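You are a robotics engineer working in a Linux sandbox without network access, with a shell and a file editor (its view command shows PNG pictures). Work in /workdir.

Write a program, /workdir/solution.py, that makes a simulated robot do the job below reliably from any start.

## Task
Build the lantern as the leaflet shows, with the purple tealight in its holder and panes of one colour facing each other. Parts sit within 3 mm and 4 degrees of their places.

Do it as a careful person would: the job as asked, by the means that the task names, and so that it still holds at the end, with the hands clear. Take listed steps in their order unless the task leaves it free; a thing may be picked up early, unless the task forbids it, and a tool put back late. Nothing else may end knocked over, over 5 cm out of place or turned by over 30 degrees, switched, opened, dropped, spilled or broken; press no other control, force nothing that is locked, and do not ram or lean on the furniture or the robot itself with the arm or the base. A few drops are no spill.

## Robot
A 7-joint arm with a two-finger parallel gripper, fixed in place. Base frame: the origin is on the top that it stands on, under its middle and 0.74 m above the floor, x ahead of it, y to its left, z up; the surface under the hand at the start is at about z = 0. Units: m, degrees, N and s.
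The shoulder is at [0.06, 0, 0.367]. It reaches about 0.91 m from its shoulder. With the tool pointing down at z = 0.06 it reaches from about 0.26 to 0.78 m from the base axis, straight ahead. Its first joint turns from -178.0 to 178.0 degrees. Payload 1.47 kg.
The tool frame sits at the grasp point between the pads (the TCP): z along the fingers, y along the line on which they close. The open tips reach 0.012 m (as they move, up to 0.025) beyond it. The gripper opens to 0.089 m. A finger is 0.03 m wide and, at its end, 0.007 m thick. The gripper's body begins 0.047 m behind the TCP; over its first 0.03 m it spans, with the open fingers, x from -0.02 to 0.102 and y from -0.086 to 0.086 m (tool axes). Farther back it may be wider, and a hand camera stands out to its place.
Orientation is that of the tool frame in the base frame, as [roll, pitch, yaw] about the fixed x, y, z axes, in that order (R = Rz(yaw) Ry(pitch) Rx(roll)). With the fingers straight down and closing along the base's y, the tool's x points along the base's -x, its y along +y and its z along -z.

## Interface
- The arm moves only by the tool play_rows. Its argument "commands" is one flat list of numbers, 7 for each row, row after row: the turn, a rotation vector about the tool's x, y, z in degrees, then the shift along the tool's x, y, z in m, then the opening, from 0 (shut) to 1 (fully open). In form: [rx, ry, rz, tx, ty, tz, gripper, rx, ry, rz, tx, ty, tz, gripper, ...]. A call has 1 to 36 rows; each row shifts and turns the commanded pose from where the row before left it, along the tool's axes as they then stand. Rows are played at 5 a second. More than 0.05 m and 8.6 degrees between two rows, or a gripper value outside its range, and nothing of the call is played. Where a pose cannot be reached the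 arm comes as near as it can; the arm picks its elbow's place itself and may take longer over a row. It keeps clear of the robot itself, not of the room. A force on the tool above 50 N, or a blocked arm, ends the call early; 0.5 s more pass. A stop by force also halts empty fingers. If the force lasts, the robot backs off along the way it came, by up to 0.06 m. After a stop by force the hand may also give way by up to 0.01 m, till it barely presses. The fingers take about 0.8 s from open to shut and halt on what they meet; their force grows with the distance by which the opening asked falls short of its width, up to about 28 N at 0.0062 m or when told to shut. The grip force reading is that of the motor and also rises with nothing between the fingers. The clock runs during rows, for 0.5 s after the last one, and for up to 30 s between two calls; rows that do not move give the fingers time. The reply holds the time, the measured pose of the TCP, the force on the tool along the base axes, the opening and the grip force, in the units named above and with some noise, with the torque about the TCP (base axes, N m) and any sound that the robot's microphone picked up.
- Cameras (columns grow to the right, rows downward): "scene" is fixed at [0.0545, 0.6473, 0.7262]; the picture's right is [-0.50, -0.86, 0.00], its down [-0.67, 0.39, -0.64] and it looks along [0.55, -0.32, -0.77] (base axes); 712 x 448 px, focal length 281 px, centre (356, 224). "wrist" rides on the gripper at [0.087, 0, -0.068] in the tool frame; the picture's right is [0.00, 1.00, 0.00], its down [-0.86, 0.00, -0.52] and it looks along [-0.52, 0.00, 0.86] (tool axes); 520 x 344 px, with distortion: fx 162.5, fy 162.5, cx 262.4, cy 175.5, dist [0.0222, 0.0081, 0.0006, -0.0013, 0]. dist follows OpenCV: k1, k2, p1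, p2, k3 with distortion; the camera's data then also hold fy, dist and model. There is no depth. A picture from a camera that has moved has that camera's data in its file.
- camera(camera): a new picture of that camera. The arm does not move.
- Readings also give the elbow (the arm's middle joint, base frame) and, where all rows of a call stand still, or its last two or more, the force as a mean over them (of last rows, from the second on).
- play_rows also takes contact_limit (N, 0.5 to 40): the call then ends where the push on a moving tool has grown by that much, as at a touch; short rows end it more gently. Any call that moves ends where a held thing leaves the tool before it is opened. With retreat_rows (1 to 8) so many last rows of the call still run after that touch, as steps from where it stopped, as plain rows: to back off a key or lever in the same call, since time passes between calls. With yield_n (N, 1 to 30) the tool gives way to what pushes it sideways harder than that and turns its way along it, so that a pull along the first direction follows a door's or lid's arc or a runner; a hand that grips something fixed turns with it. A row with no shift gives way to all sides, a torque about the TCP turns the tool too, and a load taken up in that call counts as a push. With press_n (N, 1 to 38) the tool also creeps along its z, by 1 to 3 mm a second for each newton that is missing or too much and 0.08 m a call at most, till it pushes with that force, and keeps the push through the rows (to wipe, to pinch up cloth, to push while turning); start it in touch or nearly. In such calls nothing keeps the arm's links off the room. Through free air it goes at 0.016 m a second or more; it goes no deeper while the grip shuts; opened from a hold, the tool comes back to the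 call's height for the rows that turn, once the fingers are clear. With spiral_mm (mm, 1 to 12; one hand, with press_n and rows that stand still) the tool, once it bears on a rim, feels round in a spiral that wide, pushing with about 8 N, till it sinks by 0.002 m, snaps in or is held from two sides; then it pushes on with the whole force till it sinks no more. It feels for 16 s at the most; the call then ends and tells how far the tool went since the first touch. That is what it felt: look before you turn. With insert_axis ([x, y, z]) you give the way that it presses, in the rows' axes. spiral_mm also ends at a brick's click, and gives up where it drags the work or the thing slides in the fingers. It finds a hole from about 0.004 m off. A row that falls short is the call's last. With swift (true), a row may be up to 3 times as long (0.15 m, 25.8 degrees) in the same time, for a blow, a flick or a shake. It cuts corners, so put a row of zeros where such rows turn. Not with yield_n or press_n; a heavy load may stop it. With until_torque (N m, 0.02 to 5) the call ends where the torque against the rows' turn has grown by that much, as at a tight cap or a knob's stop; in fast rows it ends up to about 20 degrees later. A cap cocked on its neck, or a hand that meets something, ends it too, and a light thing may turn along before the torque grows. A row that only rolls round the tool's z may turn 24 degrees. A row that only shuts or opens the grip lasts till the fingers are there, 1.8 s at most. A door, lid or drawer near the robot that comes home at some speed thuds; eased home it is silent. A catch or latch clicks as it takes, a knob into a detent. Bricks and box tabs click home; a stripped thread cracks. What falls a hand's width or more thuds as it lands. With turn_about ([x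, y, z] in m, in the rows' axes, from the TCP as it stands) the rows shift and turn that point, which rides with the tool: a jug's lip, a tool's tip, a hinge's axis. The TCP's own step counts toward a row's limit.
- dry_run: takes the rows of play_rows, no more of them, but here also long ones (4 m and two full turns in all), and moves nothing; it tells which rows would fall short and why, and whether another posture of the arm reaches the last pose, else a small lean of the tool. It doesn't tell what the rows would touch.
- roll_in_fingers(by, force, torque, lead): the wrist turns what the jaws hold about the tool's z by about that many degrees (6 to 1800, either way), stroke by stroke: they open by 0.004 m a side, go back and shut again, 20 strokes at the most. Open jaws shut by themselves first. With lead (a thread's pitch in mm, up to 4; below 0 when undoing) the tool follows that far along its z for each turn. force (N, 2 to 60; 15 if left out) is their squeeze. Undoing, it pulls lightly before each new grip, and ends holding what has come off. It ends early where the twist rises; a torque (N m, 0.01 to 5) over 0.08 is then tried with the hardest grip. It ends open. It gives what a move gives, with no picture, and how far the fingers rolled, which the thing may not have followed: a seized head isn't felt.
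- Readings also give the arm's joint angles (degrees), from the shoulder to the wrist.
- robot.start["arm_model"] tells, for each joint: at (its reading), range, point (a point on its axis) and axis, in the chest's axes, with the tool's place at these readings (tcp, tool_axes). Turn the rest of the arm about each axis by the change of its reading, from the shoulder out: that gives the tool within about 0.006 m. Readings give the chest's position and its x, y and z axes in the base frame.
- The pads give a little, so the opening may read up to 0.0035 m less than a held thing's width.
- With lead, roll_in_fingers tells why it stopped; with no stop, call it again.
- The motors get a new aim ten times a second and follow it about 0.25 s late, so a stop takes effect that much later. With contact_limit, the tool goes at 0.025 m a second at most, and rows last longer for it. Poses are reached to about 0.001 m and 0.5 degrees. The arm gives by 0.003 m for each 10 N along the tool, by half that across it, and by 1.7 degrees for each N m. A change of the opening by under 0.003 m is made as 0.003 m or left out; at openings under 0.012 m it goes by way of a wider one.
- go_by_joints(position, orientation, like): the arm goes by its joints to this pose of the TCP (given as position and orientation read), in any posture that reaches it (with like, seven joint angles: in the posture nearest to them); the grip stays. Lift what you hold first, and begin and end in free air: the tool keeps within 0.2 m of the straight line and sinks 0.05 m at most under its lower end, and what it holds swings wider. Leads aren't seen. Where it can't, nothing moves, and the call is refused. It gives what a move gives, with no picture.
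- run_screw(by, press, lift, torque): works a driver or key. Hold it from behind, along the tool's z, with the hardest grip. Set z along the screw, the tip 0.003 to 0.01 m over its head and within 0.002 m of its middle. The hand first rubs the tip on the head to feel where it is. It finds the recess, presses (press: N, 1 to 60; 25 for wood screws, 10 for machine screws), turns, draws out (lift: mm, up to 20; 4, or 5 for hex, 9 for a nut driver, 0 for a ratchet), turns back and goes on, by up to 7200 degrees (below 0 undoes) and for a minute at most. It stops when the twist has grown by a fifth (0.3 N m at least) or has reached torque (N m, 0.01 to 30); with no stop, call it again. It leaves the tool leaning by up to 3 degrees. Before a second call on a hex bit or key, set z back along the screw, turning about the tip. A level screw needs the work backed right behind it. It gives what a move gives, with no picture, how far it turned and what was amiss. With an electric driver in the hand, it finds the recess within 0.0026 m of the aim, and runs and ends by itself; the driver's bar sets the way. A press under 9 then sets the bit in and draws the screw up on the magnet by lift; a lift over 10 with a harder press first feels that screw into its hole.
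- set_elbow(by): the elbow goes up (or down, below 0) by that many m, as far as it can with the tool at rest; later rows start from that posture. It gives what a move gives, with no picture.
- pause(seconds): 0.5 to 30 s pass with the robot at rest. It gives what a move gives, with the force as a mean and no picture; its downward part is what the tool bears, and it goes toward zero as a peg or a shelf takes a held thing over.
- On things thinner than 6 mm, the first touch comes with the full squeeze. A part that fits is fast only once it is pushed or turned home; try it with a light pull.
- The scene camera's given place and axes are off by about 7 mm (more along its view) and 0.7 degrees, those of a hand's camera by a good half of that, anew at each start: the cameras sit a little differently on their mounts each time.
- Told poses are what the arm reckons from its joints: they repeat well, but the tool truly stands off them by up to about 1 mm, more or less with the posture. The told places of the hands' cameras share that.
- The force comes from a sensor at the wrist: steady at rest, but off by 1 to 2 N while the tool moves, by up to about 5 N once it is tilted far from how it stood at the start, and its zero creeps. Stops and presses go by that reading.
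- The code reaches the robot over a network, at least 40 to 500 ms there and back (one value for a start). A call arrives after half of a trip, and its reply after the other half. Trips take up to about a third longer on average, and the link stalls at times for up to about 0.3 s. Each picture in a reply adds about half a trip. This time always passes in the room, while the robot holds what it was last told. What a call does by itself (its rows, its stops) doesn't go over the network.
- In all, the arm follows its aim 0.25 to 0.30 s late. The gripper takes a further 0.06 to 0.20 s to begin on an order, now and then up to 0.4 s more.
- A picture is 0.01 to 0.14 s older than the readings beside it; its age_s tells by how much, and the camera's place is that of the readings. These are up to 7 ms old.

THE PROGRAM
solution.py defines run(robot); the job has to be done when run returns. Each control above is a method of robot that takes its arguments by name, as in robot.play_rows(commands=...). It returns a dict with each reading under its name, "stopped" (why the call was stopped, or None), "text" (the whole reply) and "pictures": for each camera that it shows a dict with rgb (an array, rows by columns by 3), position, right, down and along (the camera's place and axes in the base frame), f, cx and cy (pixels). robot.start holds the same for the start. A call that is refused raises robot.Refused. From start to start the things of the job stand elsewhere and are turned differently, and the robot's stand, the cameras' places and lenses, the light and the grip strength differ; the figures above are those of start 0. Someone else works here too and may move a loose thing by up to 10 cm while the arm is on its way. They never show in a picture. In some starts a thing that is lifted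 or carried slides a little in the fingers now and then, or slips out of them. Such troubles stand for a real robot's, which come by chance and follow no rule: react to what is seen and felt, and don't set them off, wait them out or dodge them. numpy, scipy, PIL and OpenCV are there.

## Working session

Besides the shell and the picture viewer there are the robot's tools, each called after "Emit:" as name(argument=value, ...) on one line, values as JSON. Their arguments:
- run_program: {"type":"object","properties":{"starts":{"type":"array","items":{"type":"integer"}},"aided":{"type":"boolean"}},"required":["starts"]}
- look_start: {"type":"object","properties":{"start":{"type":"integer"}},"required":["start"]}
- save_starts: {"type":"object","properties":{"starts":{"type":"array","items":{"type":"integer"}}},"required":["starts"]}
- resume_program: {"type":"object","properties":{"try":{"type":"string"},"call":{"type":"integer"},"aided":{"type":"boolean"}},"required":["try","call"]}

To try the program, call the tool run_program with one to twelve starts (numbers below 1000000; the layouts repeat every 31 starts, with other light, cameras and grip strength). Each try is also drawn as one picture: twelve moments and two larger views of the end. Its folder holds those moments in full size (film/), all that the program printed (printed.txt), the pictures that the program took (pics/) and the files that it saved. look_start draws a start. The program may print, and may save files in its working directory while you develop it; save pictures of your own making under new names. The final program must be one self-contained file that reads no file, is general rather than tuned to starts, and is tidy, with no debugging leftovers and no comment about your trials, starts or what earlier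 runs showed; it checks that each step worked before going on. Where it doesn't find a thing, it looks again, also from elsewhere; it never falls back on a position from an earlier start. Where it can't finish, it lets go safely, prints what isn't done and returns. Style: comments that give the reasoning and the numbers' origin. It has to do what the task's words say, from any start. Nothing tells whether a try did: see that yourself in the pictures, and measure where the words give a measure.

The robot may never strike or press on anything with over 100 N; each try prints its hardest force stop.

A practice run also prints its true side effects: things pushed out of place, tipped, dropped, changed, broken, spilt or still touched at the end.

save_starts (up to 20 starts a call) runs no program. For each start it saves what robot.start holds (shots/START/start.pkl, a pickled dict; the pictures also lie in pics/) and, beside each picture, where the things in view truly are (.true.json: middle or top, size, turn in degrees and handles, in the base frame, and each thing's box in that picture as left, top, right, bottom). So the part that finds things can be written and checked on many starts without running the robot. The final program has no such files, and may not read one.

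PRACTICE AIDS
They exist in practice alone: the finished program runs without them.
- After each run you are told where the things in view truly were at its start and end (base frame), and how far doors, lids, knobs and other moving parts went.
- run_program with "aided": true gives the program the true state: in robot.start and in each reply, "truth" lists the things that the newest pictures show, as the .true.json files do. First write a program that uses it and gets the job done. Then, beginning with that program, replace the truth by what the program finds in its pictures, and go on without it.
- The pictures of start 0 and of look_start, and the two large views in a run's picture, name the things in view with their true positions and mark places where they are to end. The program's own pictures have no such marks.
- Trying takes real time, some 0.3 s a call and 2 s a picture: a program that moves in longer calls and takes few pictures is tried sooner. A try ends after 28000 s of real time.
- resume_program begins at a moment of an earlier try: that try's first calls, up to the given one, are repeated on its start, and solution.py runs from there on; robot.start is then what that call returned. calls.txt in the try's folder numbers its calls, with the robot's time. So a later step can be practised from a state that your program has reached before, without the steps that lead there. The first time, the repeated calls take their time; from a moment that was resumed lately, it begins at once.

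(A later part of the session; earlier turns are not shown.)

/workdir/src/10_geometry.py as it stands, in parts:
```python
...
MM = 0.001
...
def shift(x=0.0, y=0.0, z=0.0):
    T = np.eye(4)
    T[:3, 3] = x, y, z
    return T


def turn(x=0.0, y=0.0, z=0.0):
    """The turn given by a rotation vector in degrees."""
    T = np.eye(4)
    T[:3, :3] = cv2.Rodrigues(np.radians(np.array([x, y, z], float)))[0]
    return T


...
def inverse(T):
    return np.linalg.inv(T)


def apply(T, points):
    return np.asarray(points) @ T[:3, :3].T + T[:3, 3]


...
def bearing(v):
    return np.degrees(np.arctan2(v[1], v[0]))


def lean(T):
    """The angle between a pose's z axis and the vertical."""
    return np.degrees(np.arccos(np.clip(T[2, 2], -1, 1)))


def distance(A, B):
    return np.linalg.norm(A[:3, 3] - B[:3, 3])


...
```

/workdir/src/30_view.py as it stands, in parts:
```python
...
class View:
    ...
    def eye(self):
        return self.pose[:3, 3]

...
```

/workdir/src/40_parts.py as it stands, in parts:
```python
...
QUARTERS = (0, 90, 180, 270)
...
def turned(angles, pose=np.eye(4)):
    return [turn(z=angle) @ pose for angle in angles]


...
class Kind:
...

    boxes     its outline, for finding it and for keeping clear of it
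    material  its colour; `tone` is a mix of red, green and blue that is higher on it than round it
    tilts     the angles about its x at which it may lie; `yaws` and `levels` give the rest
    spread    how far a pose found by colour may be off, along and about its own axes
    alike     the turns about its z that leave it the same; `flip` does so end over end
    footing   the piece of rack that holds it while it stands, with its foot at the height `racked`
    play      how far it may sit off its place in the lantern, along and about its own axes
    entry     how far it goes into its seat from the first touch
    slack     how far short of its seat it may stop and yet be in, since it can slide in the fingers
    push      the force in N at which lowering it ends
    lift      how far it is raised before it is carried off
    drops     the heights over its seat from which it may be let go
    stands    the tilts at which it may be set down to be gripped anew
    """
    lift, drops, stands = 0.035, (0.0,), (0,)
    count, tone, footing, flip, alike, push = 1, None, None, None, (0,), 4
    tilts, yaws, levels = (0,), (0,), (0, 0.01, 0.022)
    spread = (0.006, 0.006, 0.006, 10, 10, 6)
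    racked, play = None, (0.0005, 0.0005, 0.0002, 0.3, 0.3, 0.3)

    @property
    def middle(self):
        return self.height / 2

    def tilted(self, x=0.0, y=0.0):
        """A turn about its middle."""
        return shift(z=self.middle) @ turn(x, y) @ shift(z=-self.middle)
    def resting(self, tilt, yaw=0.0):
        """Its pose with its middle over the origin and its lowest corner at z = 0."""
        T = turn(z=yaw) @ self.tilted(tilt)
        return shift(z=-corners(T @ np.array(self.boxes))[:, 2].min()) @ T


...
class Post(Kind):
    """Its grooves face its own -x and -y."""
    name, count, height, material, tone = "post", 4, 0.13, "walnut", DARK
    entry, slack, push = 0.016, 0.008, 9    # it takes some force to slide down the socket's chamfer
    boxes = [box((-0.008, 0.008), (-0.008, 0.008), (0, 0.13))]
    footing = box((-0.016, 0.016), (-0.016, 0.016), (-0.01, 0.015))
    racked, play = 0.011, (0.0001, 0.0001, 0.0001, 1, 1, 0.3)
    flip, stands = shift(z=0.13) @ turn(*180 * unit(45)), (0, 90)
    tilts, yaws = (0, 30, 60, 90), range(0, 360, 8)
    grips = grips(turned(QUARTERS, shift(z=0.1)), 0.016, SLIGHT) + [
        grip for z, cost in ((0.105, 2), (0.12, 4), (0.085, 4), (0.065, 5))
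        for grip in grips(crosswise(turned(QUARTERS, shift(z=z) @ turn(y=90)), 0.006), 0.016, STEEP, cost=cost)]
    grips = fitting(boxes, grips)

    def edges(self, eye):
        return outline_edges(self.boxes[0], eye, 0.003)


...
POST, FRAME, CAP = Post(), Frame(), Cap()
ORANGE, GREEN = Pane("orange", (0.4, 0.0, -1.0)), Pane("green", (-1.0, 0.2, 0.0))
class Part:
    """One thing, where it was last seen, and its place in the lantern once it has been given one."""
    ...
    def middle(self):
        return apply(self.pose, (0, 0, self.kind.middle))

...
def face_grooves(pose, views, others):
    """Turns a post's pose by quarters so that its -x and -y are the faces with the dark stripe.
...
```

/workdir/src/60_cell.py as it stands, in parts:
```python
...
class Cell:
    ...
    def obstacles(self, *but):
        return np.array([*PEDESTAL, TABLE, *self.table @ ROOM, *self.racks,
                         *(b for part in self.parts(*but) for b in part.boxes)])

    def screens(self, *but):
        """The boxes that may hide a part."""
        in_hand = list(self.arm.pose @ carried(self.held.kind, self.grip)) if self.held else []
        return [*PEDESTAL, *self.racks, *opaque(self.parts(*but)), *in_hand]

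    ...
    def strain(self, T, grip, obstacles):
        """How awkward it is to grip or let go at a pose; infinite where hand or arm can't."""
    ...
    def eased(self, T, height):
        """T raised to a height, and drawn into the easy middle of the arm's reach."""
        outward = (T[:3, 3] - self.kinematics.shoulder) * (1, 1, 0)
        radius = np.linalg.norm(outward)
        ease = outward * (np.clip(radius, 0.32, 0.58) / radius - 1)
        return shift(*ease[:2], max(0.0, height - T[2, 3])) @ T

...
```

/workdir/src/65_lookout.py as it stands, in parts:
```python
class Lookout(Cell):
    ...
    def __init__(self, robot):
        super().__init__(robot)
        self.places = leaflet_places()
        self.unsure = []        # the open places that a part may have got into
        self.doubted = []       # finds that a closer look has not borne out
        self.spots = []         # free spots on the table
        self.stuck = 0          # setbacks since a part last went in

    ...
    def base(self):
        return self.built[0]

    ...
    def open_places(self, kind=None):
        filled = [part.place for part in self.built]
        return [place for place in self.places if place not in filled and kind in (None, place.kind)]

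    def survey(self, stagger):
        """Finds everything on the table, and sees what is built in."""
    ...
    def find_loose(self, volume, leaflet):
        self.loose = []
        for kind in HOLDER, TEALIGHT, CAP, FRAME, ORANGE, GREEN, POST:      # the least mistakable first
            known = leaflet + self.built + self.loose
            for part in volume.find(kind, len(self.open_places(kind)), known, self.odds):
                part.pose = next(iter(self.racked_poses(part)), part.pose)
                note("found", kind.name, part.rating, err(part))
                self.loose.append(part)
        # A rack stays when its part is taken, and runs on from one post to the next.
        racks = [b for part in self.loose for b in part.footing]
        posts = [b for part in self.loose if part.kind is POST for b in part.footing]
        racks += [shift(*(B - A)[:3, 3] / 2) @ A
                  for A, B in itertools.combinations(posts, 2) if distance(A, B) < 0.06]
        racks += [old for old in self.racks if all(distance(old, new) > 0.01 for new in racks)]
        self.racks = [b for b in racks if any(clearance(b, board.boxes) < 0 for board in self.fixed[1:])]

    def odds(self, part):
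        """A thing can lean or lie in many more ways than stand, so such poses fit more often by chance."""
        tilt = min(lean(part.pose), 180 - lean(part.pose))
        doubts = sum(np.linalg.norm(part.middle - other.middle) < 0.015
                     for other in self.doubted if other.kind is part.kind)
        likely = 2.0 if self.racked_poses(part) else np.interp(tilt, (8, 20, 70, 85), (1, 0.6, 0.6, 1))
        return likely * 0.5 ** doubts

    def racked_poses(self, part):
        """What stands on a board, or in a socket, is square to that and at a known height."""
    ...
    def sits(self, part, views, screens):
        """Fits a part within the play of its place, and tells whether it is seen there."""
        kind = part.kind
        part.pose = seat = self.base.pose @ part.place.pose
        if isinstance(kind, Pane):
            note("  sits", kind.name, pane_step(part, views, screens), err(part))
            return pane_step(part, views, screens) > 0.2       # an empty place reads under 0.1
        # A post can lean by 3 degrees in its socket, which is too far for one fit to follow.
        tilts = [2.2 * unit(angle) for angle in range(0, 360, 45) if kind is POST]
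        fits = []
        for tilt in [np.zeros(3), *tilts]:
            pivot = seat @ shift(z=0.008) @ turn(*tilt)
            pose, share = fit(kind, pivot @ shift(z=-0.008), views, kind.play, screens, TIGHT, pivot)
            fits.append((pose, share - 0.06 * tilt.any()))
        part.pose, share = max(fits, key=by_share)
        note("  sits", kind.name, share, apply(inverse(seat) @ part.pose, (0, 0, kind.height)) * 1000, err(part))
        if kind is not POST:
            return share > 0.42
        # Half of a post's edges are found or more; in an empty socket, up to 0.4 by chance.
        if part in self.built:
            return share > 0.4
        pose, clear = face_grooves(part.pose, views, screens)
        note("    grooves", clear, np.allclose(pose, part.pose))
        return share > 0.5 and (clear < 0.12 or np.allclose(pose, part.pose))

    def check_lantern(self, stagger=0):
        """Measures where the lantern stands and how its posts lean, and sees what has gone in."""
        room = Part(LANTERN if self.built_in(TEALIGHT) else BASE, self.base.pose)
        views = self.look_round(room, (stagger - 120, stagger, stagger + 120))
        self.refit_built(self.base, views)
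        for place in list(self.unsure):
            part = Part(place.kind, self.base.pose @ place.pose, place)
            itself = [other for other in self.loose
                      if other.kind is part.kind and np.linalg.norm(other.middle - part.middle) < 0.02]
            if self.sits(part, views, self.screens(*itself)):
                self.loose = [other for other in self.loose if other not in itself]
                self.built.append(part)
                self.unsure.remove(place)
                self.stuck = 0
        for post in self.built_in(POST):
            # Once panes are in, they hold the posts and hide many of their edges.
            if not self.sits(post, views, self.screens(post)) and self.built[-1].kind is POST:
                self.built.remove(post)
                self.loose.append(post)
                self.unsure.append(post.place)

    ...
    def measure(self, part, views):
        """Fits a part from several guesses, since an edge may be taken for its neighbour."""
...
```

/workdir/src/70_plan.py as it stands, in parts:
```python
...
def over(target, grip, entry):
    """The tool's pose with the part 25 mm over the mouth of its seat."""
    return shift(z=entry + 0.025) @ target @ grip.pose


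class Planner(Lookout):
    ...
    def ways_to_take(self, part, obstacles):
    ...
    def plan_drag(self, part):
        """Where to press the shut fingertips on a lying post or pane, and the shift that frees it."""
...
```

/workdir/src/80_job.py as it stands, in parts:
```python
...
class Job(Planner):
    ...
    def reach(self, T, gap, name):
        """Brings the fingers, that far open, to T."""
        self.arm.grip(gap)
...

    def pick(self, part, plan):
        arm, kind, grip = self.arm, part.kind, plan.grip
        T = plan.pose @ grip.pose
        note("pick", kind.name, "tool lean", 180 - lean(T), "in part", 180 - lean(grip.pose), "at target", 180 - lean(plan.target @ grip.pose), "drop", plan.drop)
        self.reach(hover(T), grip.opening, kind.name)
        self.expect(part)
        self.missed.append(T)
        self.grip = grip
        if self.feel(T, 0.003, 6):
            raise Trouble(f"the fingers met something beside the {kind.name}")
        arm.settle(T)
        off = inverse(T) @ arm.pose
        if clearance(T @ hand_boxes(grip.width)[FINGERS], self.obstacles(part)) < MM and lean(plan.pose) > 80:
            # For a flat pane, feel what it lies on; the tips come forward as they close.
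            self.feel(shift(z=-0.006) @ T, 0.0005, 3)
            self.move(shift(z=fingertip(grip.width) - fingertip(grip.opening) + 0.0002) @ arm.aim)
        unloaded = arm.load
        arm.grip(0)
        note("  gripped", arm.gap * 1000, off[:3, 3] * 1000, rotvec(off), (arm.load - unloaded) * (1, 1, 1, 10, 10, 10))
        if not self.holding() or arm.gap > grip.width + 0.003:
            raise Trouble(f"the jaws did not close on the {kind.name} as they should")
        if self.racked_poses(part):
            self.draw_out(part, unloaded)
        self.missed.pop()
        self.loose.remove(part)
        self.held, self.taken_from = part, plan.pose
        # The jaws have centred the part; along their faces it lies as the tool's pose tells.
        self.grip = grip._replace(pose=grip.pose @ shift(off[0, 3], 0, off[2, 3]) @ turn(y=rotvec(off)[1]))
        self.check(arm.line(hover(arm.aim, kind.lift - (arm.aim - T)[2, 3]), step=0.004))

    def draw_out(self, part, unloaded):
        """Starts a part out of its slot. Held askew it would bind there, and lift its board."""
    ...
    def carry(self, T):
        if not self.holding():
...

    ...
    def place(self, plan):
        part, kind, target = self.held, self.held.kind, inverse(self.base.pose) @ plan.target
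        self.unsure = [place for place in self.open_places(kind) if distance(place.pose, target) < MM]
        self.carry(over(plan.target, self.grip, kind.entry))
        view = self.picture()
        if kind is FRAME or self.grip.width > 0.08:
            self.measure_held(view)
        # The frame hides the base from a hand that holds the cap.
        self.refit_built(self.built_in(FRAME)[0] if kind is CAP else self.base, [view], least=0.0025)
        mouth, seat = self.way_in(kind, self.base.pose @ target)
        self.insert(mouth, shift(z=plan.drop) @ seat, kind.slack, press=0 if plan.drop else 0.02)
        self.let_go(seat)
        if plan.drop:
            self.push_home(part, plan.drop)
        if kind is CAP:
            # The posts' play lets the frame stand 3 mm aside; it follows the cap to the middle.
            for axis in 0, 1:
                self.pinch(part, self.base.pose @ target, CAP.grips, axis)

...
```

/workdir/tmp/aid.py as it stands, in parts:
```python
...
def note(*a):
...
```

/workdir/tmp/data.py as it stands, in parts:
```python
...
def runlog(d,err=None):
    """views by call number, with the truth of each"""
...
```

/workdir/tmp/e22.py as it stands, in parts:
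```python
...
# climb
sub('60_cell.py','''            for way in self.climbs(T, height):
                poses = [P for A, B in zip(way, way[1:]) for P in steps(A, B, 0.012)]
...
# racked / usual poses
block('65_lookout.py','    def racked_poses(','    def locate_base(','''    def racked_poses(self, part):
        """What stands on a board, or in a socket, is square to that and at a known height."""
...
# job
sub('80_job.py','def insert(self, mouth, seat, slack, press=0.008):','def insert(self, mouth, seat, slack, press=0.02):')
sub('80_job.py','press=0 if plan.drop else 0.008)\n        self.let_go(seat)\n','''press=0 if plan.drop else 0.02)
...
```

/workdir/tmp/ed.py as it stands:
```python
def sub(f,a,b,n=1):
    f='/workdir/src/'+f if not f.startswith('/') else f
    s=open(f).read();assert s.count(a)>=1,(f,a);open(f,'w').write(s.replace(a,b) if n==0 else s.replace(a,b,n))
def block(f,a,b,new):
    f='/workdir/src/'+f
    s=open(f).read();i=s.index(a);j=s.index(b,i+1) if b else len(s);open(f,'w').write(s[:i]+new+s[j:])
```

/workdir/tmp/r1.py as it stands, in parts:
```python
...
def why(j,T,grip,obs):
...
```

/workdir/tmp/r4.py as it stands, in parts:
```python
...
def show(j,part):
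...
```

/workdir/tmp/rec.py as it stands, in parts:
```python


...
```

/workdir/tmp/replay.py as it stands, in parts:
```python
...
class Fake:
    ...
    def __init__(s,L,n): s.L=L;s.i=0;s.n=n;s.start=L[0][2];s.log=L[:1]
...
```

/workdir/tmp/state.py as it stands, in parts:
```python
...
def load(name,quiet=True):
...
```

View /workdir/tmp/a.png

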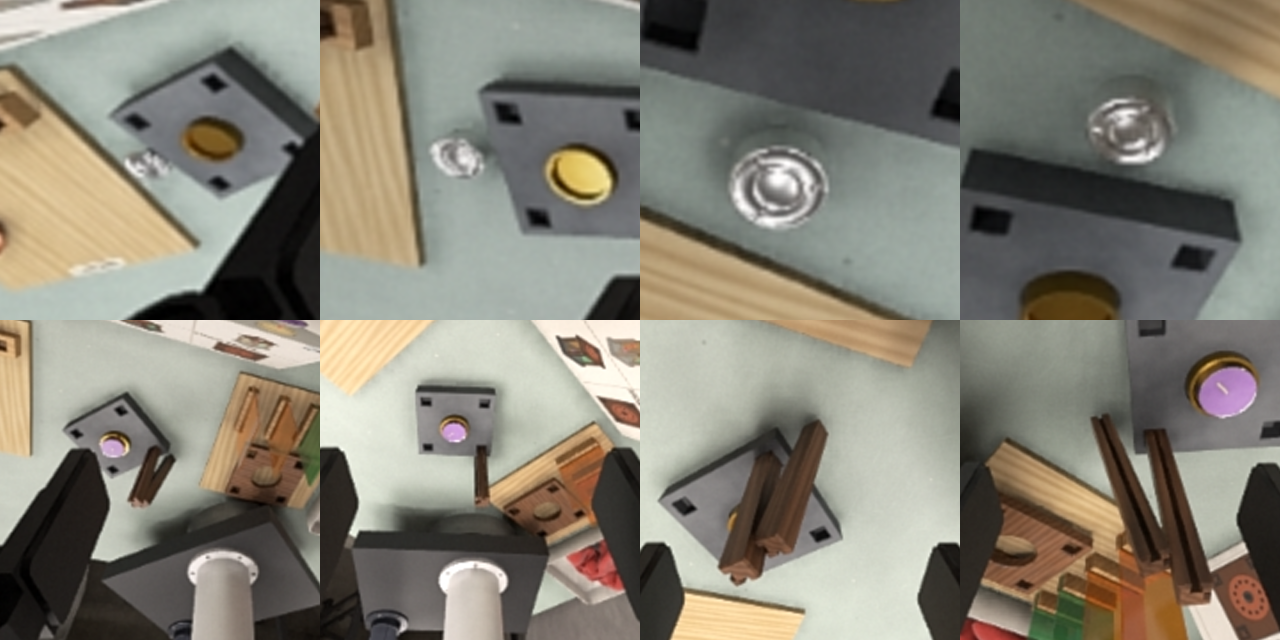

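```bash
cd /workdir/tmp; export OMP_NUM_THREADS=1; cat > e25.py <<'E'
from ed import *
sub('60_cell.py','''        """T raised to a height, and drawn into the easy middle of the arm's reach."""''','''        """T raised to a height, and drawn into the easy middle of the arm's reach, under the shelf."""''')
sub('60_cell.py','max(0.0, height - T[2, 3])) @ T','max(height, min(T[2, 3], 0.36)) - T[2, 3]) @ T')
# seat checks
sub('40_parts.py','''    entry     how far it goes''','''    proof     the share of its edges that has to be found there: between that by chance and in truth
    entry     how far it goes''')
sub('40_parts.py','racked, play = None, (0.0005, 0.0005, 0.0002, 0.3, 0.3, 0.3)','racked, play, proof = None, (0.0005, 0.0005, 0.0002, 0.3, 0.3, 0.3), 0.55')
sub('40_parts.py','racked, play = 0.011, (0.0001, 0.0001, 0.0001, 1, 1, 0.3)','racked, play, proof = 0.011, (0.0001, 0.0001, 0.0001, 1, 1, 0.3), 0.5')
block('65_lookout.py','''        if kind is not POST:
            return share > 0.42''','    def check_lantern','''        if part in self.built:      # what has gone in seldom comes out again
            return share > kind.proof - 0.1
        if kind is POST:
            pose, clear = face_grooves(part.pose, views, screens)
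            note("    grooves", clear, np.allclose(pose, part.pose))
            if clear > 0.12 and not np.allclose(pose, part.pose):
                return False
        return share > kind.proof

''')
sub('80_job.py','''        self.unsure = [place for place in self.open_places(kind) if distance(place.pose, target) < MM]
        self.carry(over(plan.target, self.grip, kind.entry))
''','''        self.carry(over(plan.target, self.grip, kind.entry))
        self.unsure = [place for place in self.open_places(kind) if distance(place.pose, target) < MM]
''')
# racks
sub('65_lookout.py','''        self.spots = []         # free''','''        self.taken = []         # parts as they stood when they were drawn from their racks
        self.spots = []         # free''')
block('65_lookout.py','        racks = [b for part in self.loose for b in part.footing]','        self.racks = [b','''        racks = [b for part in self.loose + self.taken for b in part.footing]
        posts = [b for part in self.loose + self.taken if part.kind is POST for b in part.footing]
        racks += [shift(*(B - A)[:3, 3] / 2) @ A
                  for A, B in itertools.combinations(posts, 2) if 0.01 < distance(A, B) < 0.06]
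''')
sub('80_job.py','''            self.draw_out(part, unloaded)
''','''            self.draw_out(part, unloaded)
            self.taken.append(Part(kind, plan.pose))
''')
sub('65_lookout.py','''        likely = 2.0 if self.racked_poses(part) else np.interp(tilt, (8, 20, 70, 85), (1, 0.6, 0.6, 1))
''','''        likely = np.interp(tilt, (8, 20, 70, 85), (1, 0.6, 0.6, 1))
        if self.racked_poses(part):
            # Seen through panes, their rack looks like posts; the real ones have a board of their own.
            among_panes = any(distance(part.pose, other.pose) < 0.15 for other in self.loose
                              if isinstance(other.kind, Pane) and other.footing)
            likely = 0.5 if among_panes and part.kind is POST else 2.0
''')
sub('40_parts.py','''    tilts, yaws = (0, 30, 60, 90), range(0, 360, 8)
    grips = grips(turned(QUARTERS''','''    tilts, yaws = range(0, 91, 15), range(0, 360, 8)
    grips = grips(turned(QUARTERS''')
sub('40_parts.py','''    tilts, yaws = (0, 30, 60, 90), range(0, 360, 8)''','''    tilts, yaws = range(0, 91, 15), range(0, 360, 8)''')
E
python e25.py; cat sv.py; cat > s2.py <<'E'
"""surveys of a resumed run, redone with the present code"""
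from state import *
import time
def redo(run,n,show=('post',)):
    j=load('%s_%d'%(run,n));V,e,L=runlog('/workdir/runs/'+run,j.mount_error)
    ks=[k for k in sorted(V) if k<=n and abs(V[k].tool[2,3]-.35)<.003][-8:];views=[V[k] for k in ks]
    truth=[t for v in views for t in v.truth if t.get('size')]
    def err(p):
        ts=[t for t in truth if t['name'].endswith(p.kind.name)]
        if not ts: return str(p.middle*1000)+' L%.0f'%lean(p.pose)
        t=min(ts,key=lambda t:np.linalg.norm(p.middle-t['centre']));return '%s L%.0f/%d'%(((p.middle-t['centre'])*1000).round(),lean(p.pose),t['tilt'])
    Job.__init__.__globals__.update(note=lambda *a:print(*a) if a[0]=='found' and a[1] in show else None,err=err)
    t0=time.time();j.look_over_table=lambda s:views;j.check_lantern=lambda s:None
    try: j.survey(0)
    except Trouble as t: print(t)
    print('%.0fs'%(time.time()-t0));return j,V,err
if __name__=='__main__':
    for n in (29,58): redo('024_start37',n)
E
(python replay.py 024_start37 29; python replay.py 023_start41 30) >/dev/null & (python replay.py 024_start37 58;  python replay.py 023_start41 60) > /dev/null; wait; python s2.py
```

```text
"""all logged surveys, found anew with the present code; prints what is wrong"""
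from groups import *
import time
G=Volume.__init__.__globals__;G.update(note=lambda *a:None,err=lambda p:'')
def surveys_of(d):
    f='/workdir/tmp/sv_%s.pkl'%os.path.basename(d)
    if not os.path.exists(f):
        V,e,L=runlog(d,mount_of(d));out=[];keys=sorted(V);last=None
        for c in [int(l.split()[0]) for l in open(d+'/notes.txt') if 'found base' in l]:
            ks=[k for k in keys if k<=c][-8:];ks=[k for k in ks if abs(V[k].tool[2,3]-.35)<.003]
            truth=[]
            for k in ks:
                for t in V[k].truth:
                    if t['name'] in KIND and not any(t['name']==u['name'] and np.linalg.norm(np.subtract(t['centre'],u['centre']))<.01 for u in truth): truth.append(t)
            sig=sorted((t['name'],*np.round(t['centre'],2)) for t in truth)
            if sig==last: continue
            last=sig
            for k in ks: V[k].rgb=V[k].rgb.astype(np.uint8)
            out.append((c,[V[k].__dict__ for k in ks],truth))
        pickle.dump((L[0][2],out),open(f,'wb'))
    start,out=pickle.load(open(f,'rb'))
    for c,ds,truth in out:
        vs=[]
        for x in ds:
            v=View.__new__(View);v.__dict__.update(x);v.rgb=v.rgb.astype(np.float32);vs.append(v)
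        yield c,start,vs,truth
def one(d):
  for c,start,vs,truth in surveys_of(d):
    class R: pass
    R.start=start;j=Job(R);t0=time.time()
    B=tpose([t for t in truth if 'base' in t['name']][0]);j.built=[Part(BASE,B)];left=[]
    for ang in (0,90):
        ok=[t for t in truth if t['name']=='orange pane' and np.linalg.norm(apply(inverse(B@turn(z=ang)),t['centre'])*(1,0,1)-(0,0,.0785))<.005]
        if ok: B=B@turn(z=ang);j.base.pose=B;break
    for t in truth:
        if 'base' in t['name']: continue
        pl=[p for p in j.open_places(KIND[t['name']]) if np.linalg.norm(Part(p.kind,B@p.pose).middle-t['centre'])<.004]
        if pl: j.built.append(Part(pl[0].kind,B@pl[0].pose,pl[0]))
        else: left.append(t)
    vol=Volume(vs,j.table,("slate","paper","pine","table"),PEDESTAL);leaf=vol.find(LEAFLET,1);j.fixed=leaf+vol.find(BOARD,2)
    vol=Volume(vs,j.table,list({p.kind.material for p in j.places}),[*PEDESTAL,*opaque(leaf)]);j.find_loose(vol,leaf);bad=[]
    for t in left:
        e=min([np.linalg.norm(p.middle-t['centre']) for p in j.loose if p.kind is KIND[t['name']]]+[9])
        if e>.009: bad.append('%s %s tilt%d e%.0f'%(t['name'],t['centre'],t['tilt'],e*1000))
    print(d[-11:],c,len(left),'%.0fs'%(time.time()-t0),bad,flush=True)
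if __name__=='__main__':
    import multiprocessing as mp
    cv2.setNumThreads(1)
    with mp.Pool(2) as p: p.map(one,sorted(sum((glob.glob('/workdir/runs/'+a) for a in sys.argv[1:]),[])),1)
found post 0.23157282 [-1. -2.  0.] L0/0
found post 0.21082634 [ 1. -1.  0.] L0/0
found post 0.3155432 [0. 0. 2.] L15/15
35s
found post 0.20323215 [ 0. -1.  0.] L0/0
found post 0.19867449 [-0. -2.  0.] L0/0
found post 0.24093749 [1. 1. 1.] L15/15
37s
```

```bash
cd /workdir/tmp; export OMP_NUM_THREADS=1; ls sv_*.pkl | wc -l; cat > s3.py <<'E'
from s2 import *
from r4 import show,why
j,V,err=redo('024_start37',58,());p=j.loose[-1];views=[V[k] for k in sorted(V)[-4:-1]]
j.measure(p,views);p.pose,c=face_grooves(p.pose,views,j.screens(p));print(err(p),c);show(j,p)
def late(n,nb,kind,pose):
    j=load('L%d'%n)
    for pl in j.places[:-2]:
        j.loose.remove([p for p in j.loose if p.kind is pl.kind][0]);j.built.append(Part(pl.kind,j.base.pose@pl.pose,pl))
    return j
for n,kind,c,yaw,seat in ((0,GREEN,(.292,-.514,0),-140,(.531,.008)),(3,ORANGE,(.324,-.056,.0185),26,(.424,-.056))):
    j=late(n,0,0,0);b=min((b for b in j.built if isinstance(b.kind,Pane)),key=lambda b:np.linalg.norm(b.middle[:2]-seat));j.built.remove(b)
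    p=Part(b.kind,shift(*c)@kind.resting(90,yaw));j.loose.append(p);print(n,'in table',apply(inverse(j.table),p.middle),'base',j.base.middle,len(j.heaps));show(j,p)
    obs=j.obstacles(p);W=j.ways_to_take(p,obs);print(len(W),[(round(180-lean(g.pose)),g.cost) for c,_,g in W[:10]])
    k=0
    for pose,g in itertools.product(p.poses,p.kind.grips):
        T=pose@g.pose
        if T[2,2]<-.4:
            k+=1
            if k%17==0: print(T[:3,3],'lean %.0f'%(180-lean(T)),'head %.0f'%bearing(T[:3,0]),g.width,why(j,T,g,obs))
    print('drag',j.plan_drag(p))
E
python s3.py
```

```text
16
344 254 64
36s
[ 1. -0.  3.] L15/15 0.0
NONE 2s
0 in table [ 0.29 -0.52  0.  ] base [ 0.49 -0.02  0.01] 0
NONE 25s
23 [(90, 9.0), (80, 10.0), (90, 8.0), (90, 9.0), (70, 11.0), (90, 9.0), (80, 10.0), (100, 10.0), (90, 10.0), (70, 12.0)]
[ 0.27 -0.48  0.01] lean 30 head -50 0.084 f-5.7(3) b-61.9(4) ikFalse
[ 0.27 -0.49  0.02] lean 20 head -50 0.084 f-0.2(3) b11.3(7) ikTrue
[ 0.28 -0.5   0.01] lean 0 head -50 0.084 f-5.5(3) b-4.7(4) ikTrue
[ 0.28 -0.5   0.02] lean 40 head 130 0.084 f-0.3(3) b-120.4(4) ikNone
[ 0.3  -0.52  0.01] lean 20 head 130 0.084 f-5.7(3) b7.6(7) ikTrue
[ 0.29 -0.51  0.02] lean 10 head 130 0.084 f-0.1(3) b-5.6(4) ikTrue
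[ 0.29 -0.51  0.02] lean 50 head -50 0.084 f-0.4(3) b11.2(7) ikFalse
[ 0.31 -0.54  0.01] lean 30 head 130 0.084 f-5.7(3) b-132.5(4) ikNone
[ 0.32 -0.54  0.02] lean 10 head 130 0.084 f-0.1(3) b3.0(7) ikTrue
[ 0.3  -0.52  0.01] lean 60 head -50 0.084 f-5.9(3) b5.0(3) ikFalse
[ 0.3  -0.52  0.02] lean 30 head -50 0.084 f-0.3(3) b-114.6(4) ikFalse
[ 0.3  -0.52  0.01] lean 20 head -50 0.084 f-5.7(3) b-2.6(4) ikTrue
[ 0.29 -0.51  0.01] lean 0 head -50 0.084 f-0.0(3) b-2.2(4) ikTrue
[ 0.29 -0.51  0.02] lean 40 head 130 0.084 f-0.3(3) b-137.8(4) ikNone
drag (array([[ 0.77,  0.64,  0.  ,  0.29],
       [ 0.64, -0.77, -0.  , -0.51],
       [ 0.  ,  0.  , -1.  ,  0.03],
       [ 0.  ,  0.  ,  0.  ,  1.  ]]), array([[ 1.  ,  0.  ,  0.  , -0.02],
       [ 0.  ,  1.  ,  0.  ,  0.02],
       [ 0.  ,  0.  ,  1.  ,  0.  ],
       [ 0.  ,  0.  ,  0.  ,  1.  ]]))
3 in table [-0.03 -0.13  0.02] base [ 0.43 -0.01  0.01] 0
NONE 1s
0 []
[ 0.34 -0.09  0.03] lean 30 head 116 0.084 f-17.8(45) b-32.2(48) ikNone
[ 0.34 -0.08  0.04] lean 20 head 116 0.084 f-11.5(45) b-1.5(45) ikTrue
[ 0.33 -0.07  0.03] lean 0 head 116 0.084 f-17.8(45) b-19.7(45) ikTrue
[ 0.33 -0.07  0.04] lean 40 head -64 0.084 f-17.8(45) b-21.0(48) ikNone
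[ 0.32 -0.05  0.03] lean 20 head -64 0.084 f-17.8(45) b-19.7(45) ikTrue
[ 0.33 -0.06  0.03] lean 10 head -64 0.084 f-14.5(45) b-28.0(48) ikTrue
[ 0.32 -0.06  0.04] lean 50 head 116 0.084 f-17.8(45) b-5.3(45) ikTrue
[ 0.31 -0.03  0.03] lean 30 head -64 0.084 f3.4(34) b4.2(48) ikNone
[ 0.31 -0.02  0.03] lean 10 head -64 0.084 f7.0(34) b-16.8(48) ikTrue
[ 0.32 -0.04  0.03] lean 60 head 116 0.084 f-17.8(45) b-9.5(45) ikTrue
[ 0.32 -0.04  0.04] lean 30 head 116 0.084 f-0.8(45) b-6.7(48) ikNone
[ 0.32 -0.05  0.03] lean 20 head 116 0.084 f-17.8(45) b-19.7(45) ikTrue
[ 0.32 -0.06  0.03] lean 0 head 116 0.084 f-12.1(45) b-29.0(48) ikTrue
[ 0.33 -0.06  0.04] lean 40 head -64 0.084 f-9.8(45) b-10.4(48) ikNone
drag (array([[-0.9 , -0.44, -0.  ,  0.31],
       [-0.44,  0.9 ,  0.  , -0.03],
       [ 0.  ,  0.  , -1.  ,  0.05],
       [ 0.  ,  0.  ,  0.  ,  1.  ]]), array([[ 1.  ,  0.  ,  0.  , -0.04],
       [ 0.  ,  1.  ,  0.  ,  0.08],
       [ 0.  ,  0.  ,  1.  ,  0.  ],
       [ 0.  ,  0.  ,  0.  ,  1.  ]]))
```

```bash
cd /workdir/tmp; export OMP_NUM_THREADS=1; cat > s4.py <<'E'
from s2 import *
from r4 import show,why
j=load('024_start37_58');V,e,L=runlog('/workdir/runs/024_start37',j.mount_error)
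p=j.loose[-1];p.pose=shift(.277,.006,.065)@turn(z=3)@turn(y=15)@shift(z=-.065)
views=[V[k] for k in sorted(V) if k>59];print(len(views),[(round(bearing(v.eye-p.middle)),round(v.eye[2],2)) for v in views])
for vs in (views[:3],views[1:4],views):
    j.measure(p,vs);p.pose,c=face_grooves(p.pose,vs,j.screens(p));print(p.middle,lean(p.pose),bearing(p.pose[:3,0]),c)
show(j,p);obs=j.obstacles(p)
for pose,g in itertools.product(p.poses,p.kind.grips):
    T=pose@g.pose
    if T[2,2]<-.4 and abs(T[1,1])>.8: print(T[:3,3],'lean %.0f'%(180-lean(T)),'head %.0f'%bearing(T[:3,0]),g.cost,why(j,T,g,obs),j.strain(T,g,obs))
E
python s4.py
```

```text
344 254 64
5 [(-119, np.float64(0.24)), (-83, np.float64(0.21)), (1, np.float64(0.18)), (87, np.float64(0.21)), (122, np.float64(0.24))]
[0.28 0.01 0.07] 14.759376684411894 -177.4710035198555 0.15433018409485877
[0.28 0.01 0.06] 14.99300050421441 -178.82490184924535 0.0
[0.28 0.01 0.06] 15.119778731109532 -176.89164305615247 0.14228473918197992
NONE 2s
[0.29 0.01 0.12] lean 15 head -177 0.0 f-4.2(46) b15.3(46) ikNone inf
[0.29 0.01 0.13] lean 25 head -177 1.0 f-4.3(46) b14.5(46) ikNone inf
[0.29 0.01 0.12] lean 5 head -177 1.0 f-4.1(46) b18.6(46) ikNone inf
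[0.29 0.01 0.13] lean 35 head -177 2.0 f-4.3(46) b13.8(46) ikNone inf
[0.29 0.01 0.13] lean 5 head -177 2.0 f-4.1(46) b20.9(46) ikNone inf
[0.3  0.01 0.13] lean 45 head -177 3.0 f-4.3(46) b13.6(46) ikNone inf
[0.29 0.01 0.13] lean 15 head -177 3.0 f-4.0(46) b22.6(1) ikNone inf
[0.29 0.01 0.12] lean 15 head 3 0.0 f-4.2(46) b15.3(46) ikTrue inf
[0.29 0.01 0.12] lean 5 head 3 1.0 f-4.1(46) b18.6(46) ikTrue inf
[0.29 0.01 0.13] lean 25 head 3 1.0 f-4.3(46) b14.5(46) ikTrue inf
[0.29 0.01 0.13] lean 5 head 3 2.0 f-4.1(46) b20.9(46) ikNone inf
[0.29 0.01 0.13] lean 35 head 3 2.0 f-4.3(46) b13.8(46) ikTrue inf
[0.29 0.01 0.13] lean 15 head 3 3.0 f-4.0(46) b22.7(46) ikNone inf
[0.3  0.01 0.13] lean 45 head 3 3.0 f-4.3(46) b13.6(46) ikTrue inf
[0.27 0.01 0.11] lean 65 head -177 3.0 f4.6(46) b-123.2(1) ikNone inf
[0.27 0.01 0.11] lean 55 head -177 4.0 f5.5(46) b-123.2(1) ikNone inf
[0.27 0.01 0.11] lean 45 head -177 5.0 f6.1(46) b-107.0(1) ikNone inf
[0.27 0.01 0.11] lean 35 head -177 6.0 f6.3(46) b-70.2(1) ikNone inf
[0.27 0.01 0.12] lean 25 head -177 7.0 f6.3(46) b-25.9(1) ikNone inf
[0.27 0.01 0.12] lean 15 head -177 8.0 f6.3(46) b2.3(1) ikNone inf
[0.27 0.01 0.11] lean 65 head 3 3.0 f4.6(46) b-123.2(1) ikNone inf
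[0.27 0.01 0.11] lean 55 head 3 4.0 f5.5(46) b-123.2(1) ikNone inf
[0.27 0.01 0.11] lean 45 head 3 5.0 f6.1(46) b-107.0(1) ikNone inf
[0.31 0.01 0.1 ] lean 65 head 3 6.0 f-4.2(46) b-0.2(37) ikTrue inf
[0.31 0.01 0.11] lean 55 head 3 7.0 f-4.3(46) b15.0(46) ikTrue inf
[0.31 0.01 0.11] lean 45 head 3 8.0 f-4.3(46) b13.9(46) ikTrue inf
[0.27 0.01 0.12] lean 65 head -177 5.0 f1.4(46) b-123.2(1) ikNone inf
[0.27 0.01 0.12] lean 55 head -177 6.0 f2.2(46) b-123.2(1) ikNone inf
[0.27 0.01 0.13] lean 45 head -177 7.0 f2.8(46) b-103.1(1) ikNone inf
[0.27 0.01 0.13] lean 35 head -177 8.0 f3.1(46) b-66.2(1) ikNone inf
[0.27 0.01 0.13] lean 25 head -177 9.0 f3.1(46) b-22.0(1) ikNone inf
[0.28 0.01 0.14] lean 15 head -177 10.0 f3.0(46) b6.2(1) ikNone inf
[0.27 0.01 0.12] lean 65 head 3 5.0 f1.4(46) b-123.2(1) ikNone inf
[0.27 0.01 0.12] lean 55 head 3 6.0 f2.2(46) b-123.2(1) ikNone inf
[0.27 0.01 0.13] lean 45 head 3 7.0 f2.8(46) b-103.1(1) ikNone inf
[0.31 0.01 0.12] lean 65 head 3 8.0 f-4.3(46) b14.3(37) ikTrue inf
[0.31 0.01 0.12] lean 55 head 3 9.0 f-4.3(46) b20.9(46) ikTrue inf
[0.31 0.01 0.13] lean 45 head 3 10.0 f-4.3(46) b21.4(46) ikTrue inf
[0.26 0.01 0.09] lean 65 head -177 5.0 f8.9(46) b-123.2(1) ikNone inf
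[0.26 0.01 0.09] lean 55 head -177 6.0 f9.8(46) b-123.2(1) ikNone inf
[0.26 0.01 0.09] lean 45 head -177 7.0 f10.4(46) b-112.2(1) ikNone inf
[0.26 0.01 0.09] lean 35 head -177 8.0 f10.6(46) b-75.4(1) ikNone inf
[0.26 0.01 0.1 ] lean 25 head -177 9.0 f10.6(46) b-31.1(1) ikNone inf
[0.27 0.01 0.1 ] lean 15 head -177 10.0 f10.6(46) b-2.9(1) ikNone inf
[0.26 0.01 0.09] lean 65 head 3 5.0 f8.9(46) b-123.2(1) ikNone inf
[0.26 0.01 0.09] lean 55 head 3 6.0 f9.8(46) b-123.2(1) ikNone inf
[0.26 0.01 0.09] lean 45 head 3 7.0 f10.4(46) b-112.2(1) ikNone inf
[0.31 0.01 0.08] lean 65 head 3 8.0 f-4.1(46) b-19.5(37) ikTrue inf
[0.31 0.01 0.09] lean 55 head 3 9.0 f-4.2(46) b2.7(37) ikTrue inf
[0.3  0.01 0.09] lean 45 head 3 10.0 f-4.2(46) b4.2(46) ikTrue inf
[0.26 0.01 0.07] lean 65 head -177 6.0 f13.2(46) b-123.2(1) ikNone inf
[0.26 0.01 0.07] lean 55 head -177 7.0 f14.1(46) b-123.2(1) ikNone inf
[0.26 0.01 0.07] lean 45 head -177 8.0 f14.7(46) b-117.5(1) ikNone inf
[0.26 0.01 0.08] lean 35 head -177 9.0 f15.0(46) b-80.6(1) ikNone inf
[0.26 0.01 0.08] lean 25 head -177 10.0 f15.0(46) b-36.3(1) ikNone inf
[0.26 0.01 0.08] lean 15 head -177 11.0 f14.9(46) b-8.1(1) ikNone inf
[0.26 0.01 0.07] lean 65 head 3 6.0 f13.2(46) b-123.2(1) ikNone inf
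[0.26 0.01 0.07] lean 55 head 3 7.0 f14.1(46) b-123.2(1) ikNone inf
[0.26 0.01 0.07] lean 45 head 3 8.0 f14.7(46) b-117.5(1) ikNone inf
[0.3  0.01 0.06] lean 65 head 3 9.0 f-4.0(46) b-35.9(37) ikTrue inf
[0.3  0.01 0.07] lean 55 head 3 10.0 f-4.1(46) b-16.7(37) ikTrue inf
[0.3  0.01 0.07] lean 45 head 3 11.0 f-4.2(46) b-1.7(46) ikTrue inf
[0.25 0.   0.03] lean 65 head 3 3.0 f5.9(3) b-123.2(1) ikNone inf
[0.24 0.   0.03] lean 55 head 3 4.0 f4.2(3) b-123.2(1) ikNone inf
[0.24 0.   0.03] lean 45 head 3 5.0 f4.8(3) b-123.2(1) ikNone inf
[0.25 0.   0.03] lean 65 head -177 3.0 f5.9(3) b-123.2(1) ikNone inf
[0.24 0.   0.03] lean 55 head -177 4.0 f4.2(3) b-123.2(1) ikNone inf
[0.24 0.   0.03] lean 45 head -177 5.0 f4.8(3) b-123.2(1) ikNone inf
[0.25 0.   0.04] lean 35 head -177 6.0 f7.5(3) b-91.0(1) ikNone inf
[0.25 0.   0.04] lean 25 head -177 7.0 f11.9(3) b-46.8(1) ikNone inf
[0.25 0.   0.05] lean 15 head -177 8.0 f14.1(37) b-18.5(1) ikNone inf
[0.29 0.01 0.02] lean 65 head 3 6.0 f-19.0(37) b-51.2(3) ikTrue inf
[0.29 0.01 0.03] lean 55 head 3 7.0 f-15.2(37) b-48.1(37) ikTrue inf
[0.29 0.01 0.03] lean 45 head 3 8.0 f-10.5(37) b-30.7(37) ikTrue inf
[0.24 0.   0.02] lean 65 head 3 5.0 f-8.6(3) b-113.1(1) ikNone inf
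[0.24 0.   0.02] lean 55 head 3 6.0 f-10.2(3) b-123.2(1) ikNone inf
[0.24 0.   0.02] lean 45 head 3 7.0 f-9.7(3) b-123.2(1) ikNone inf
[0.24 0.   0.02] lean 65 head -177 5.0 f-8.6(3) b-113.1(1) ikNone inf
[0.24 0.   0.02] lean 55 head -177 6.0 f-10.2(3) b-123.2(1) ikNone inf
[0.24 0.   0.02] lean 45 head -177 7.0 f-9.7(3) b-123.2(1) ikNone inf
[0.24 0.   0.02] lean 35 head -177 8.0 f-7.0(3) b-94.9(1) ikNone inf
[0.24 0.   0.03] lean 25 head -177 9.0 f-2.6(3) b-50.7(1) ikNone inf
[0.29 0.01 0.01] lean 65 head 3 8.0 f-30.5(37) b-65.6(3) ikTrue inf
[0.29 0.01 0.02] lean 55 head 3 9.0 f-24.9(37) b-49.0(37) ikTrue inf
[0.25 0.   0.05] lean 65 head 3 5.0 f17.6(46) b-123.2(1) ikNone inf
[0.25 0.   0.05] lean 55 head 3 6.0 f18.5(46) b-123.2(1) ikNone inf
[0.25 0.   0.05] lean 45 head 3 7.0 f19.0(46) b-122.7(1) ikNone inf
[0.25 0.   0.05] lean 65 head -177 5.0 f17.6(46) b-123.2(1) ikNone inf
[0.25 0.   0.05] lean 55 head -177 6.0 f18.5(46) b-123.2(1) ikNone inf
[0.25 0.   0.05] lean 45 head -177 7.0 f19.0(46) b-122.7(1) ikNone inf
[0.25 0.   0.06] lean 35 head -177 8.0 f19.3(46) b-85.8(1) ikNone inf
[0.25 0.01 0.06] lean 25 head -177 9.0 f19.3(46) b-41.6(1) ikNone inf
[0.26 0.01 0.06] lean 15 head -177 10.0 f19.2(46) b-13.3(1) ikNone inf
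[0.3  0.01 0.04] lean 65 head 3 8.0 f-3.9(46) b-48.7(37) ikTrue inf
[0.3  0.01 0.05] lean 55 head 3 9.0 f-4.0(46) b-32.8(37) ikTrue inf
[0.29 0.01 0.05] lean 45 head 3 10.0 f-4.0(46) b-11.9(37) ikTrue inf
[0.26 0.01 0.07] lean 65 head 3 6.0 f13.2(46) b-123.2(1) ikNone inf
[0.26 0.01 0.07] lean 55 head 3 7.0 f14.1(46) b-123.2(1) ikNone inf
[0.26 0.01 0.07] lean 45 head 3 8.0 f14.7(46) b-117.5(1) ikNone inf
[0.26 0.01 0.07] lean 65 head -177 6.0 f13.2(46) b-123.2(1) ikNone inf
[0.26 0.01 0.07] lean 55 head -177 7.0 f14.1(46) b-123.2(1) ikNone inf
[0.26 0.01 0.07] lean 45 head -177 8.0 f14.7(46) b-117.5(1) ikNone inf
[0.26 0.01 0.08] lean 35 head -177 9.0 f15.0(46) b-80.6(1) ikNone inf
[0.26 0.01 0.08] lean 25 head -177 10.0 f15.0(46) b-36.3(1) ikNone inf
[0.26 0.01 0.08] lean 15 head -177 11.0 f14.9(46) b-8.1(1) ikNone inf
[0.3  0.01 0.06] lean 65 head 3 9.0 f-4.0(46) b-35.9(37) ikTrue inf
[0.3  0.01 0.07] lean 55 head 3 10.0 f-4.1(46) b-16.7(37) ikTrue inf
[0.3  0.01 0.07] lean 45 head 3 11.0 f-4.2(46) b-1.7(46) ikTrue inf
```

```bash
cd /workdir && ls && wc -l src/*.py && cat mk.sh && ls runs | tail -30
```

```text
lib0.py
mk.sh
old
pics
runs
shots
solution.py
src
start0
tmp
  146 src/10_geometry.py
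  200 src/20_arm.py
  193 src/30_view.py
  318 src/40_parts.py
  190 src/50_find.py
  210 src/60_cell.py
  267 src/65_lookout.py
  127 src/70_plan.py
  322 src/80_job.py
 1973 total
#!/bin/sh
cd /workdir && cat src/*.py tmp/rec.py "$@" tmp/aid.py > solution.py && python -c "import solution"
019_start12
019_start15
019_start2
019_start3
019_start5
019_start6
020_start10
020_start11
020_start13
020_start14
020_start4
020_start7
020_start8
020_start9
021_start31
021_start32
021_start33
021_start34
021_start37
021_start39
022_start31
022_start33
022_start34
022_start37
022_start39
022_start40
022_start41
022_start43
023_start41
024_start37
```

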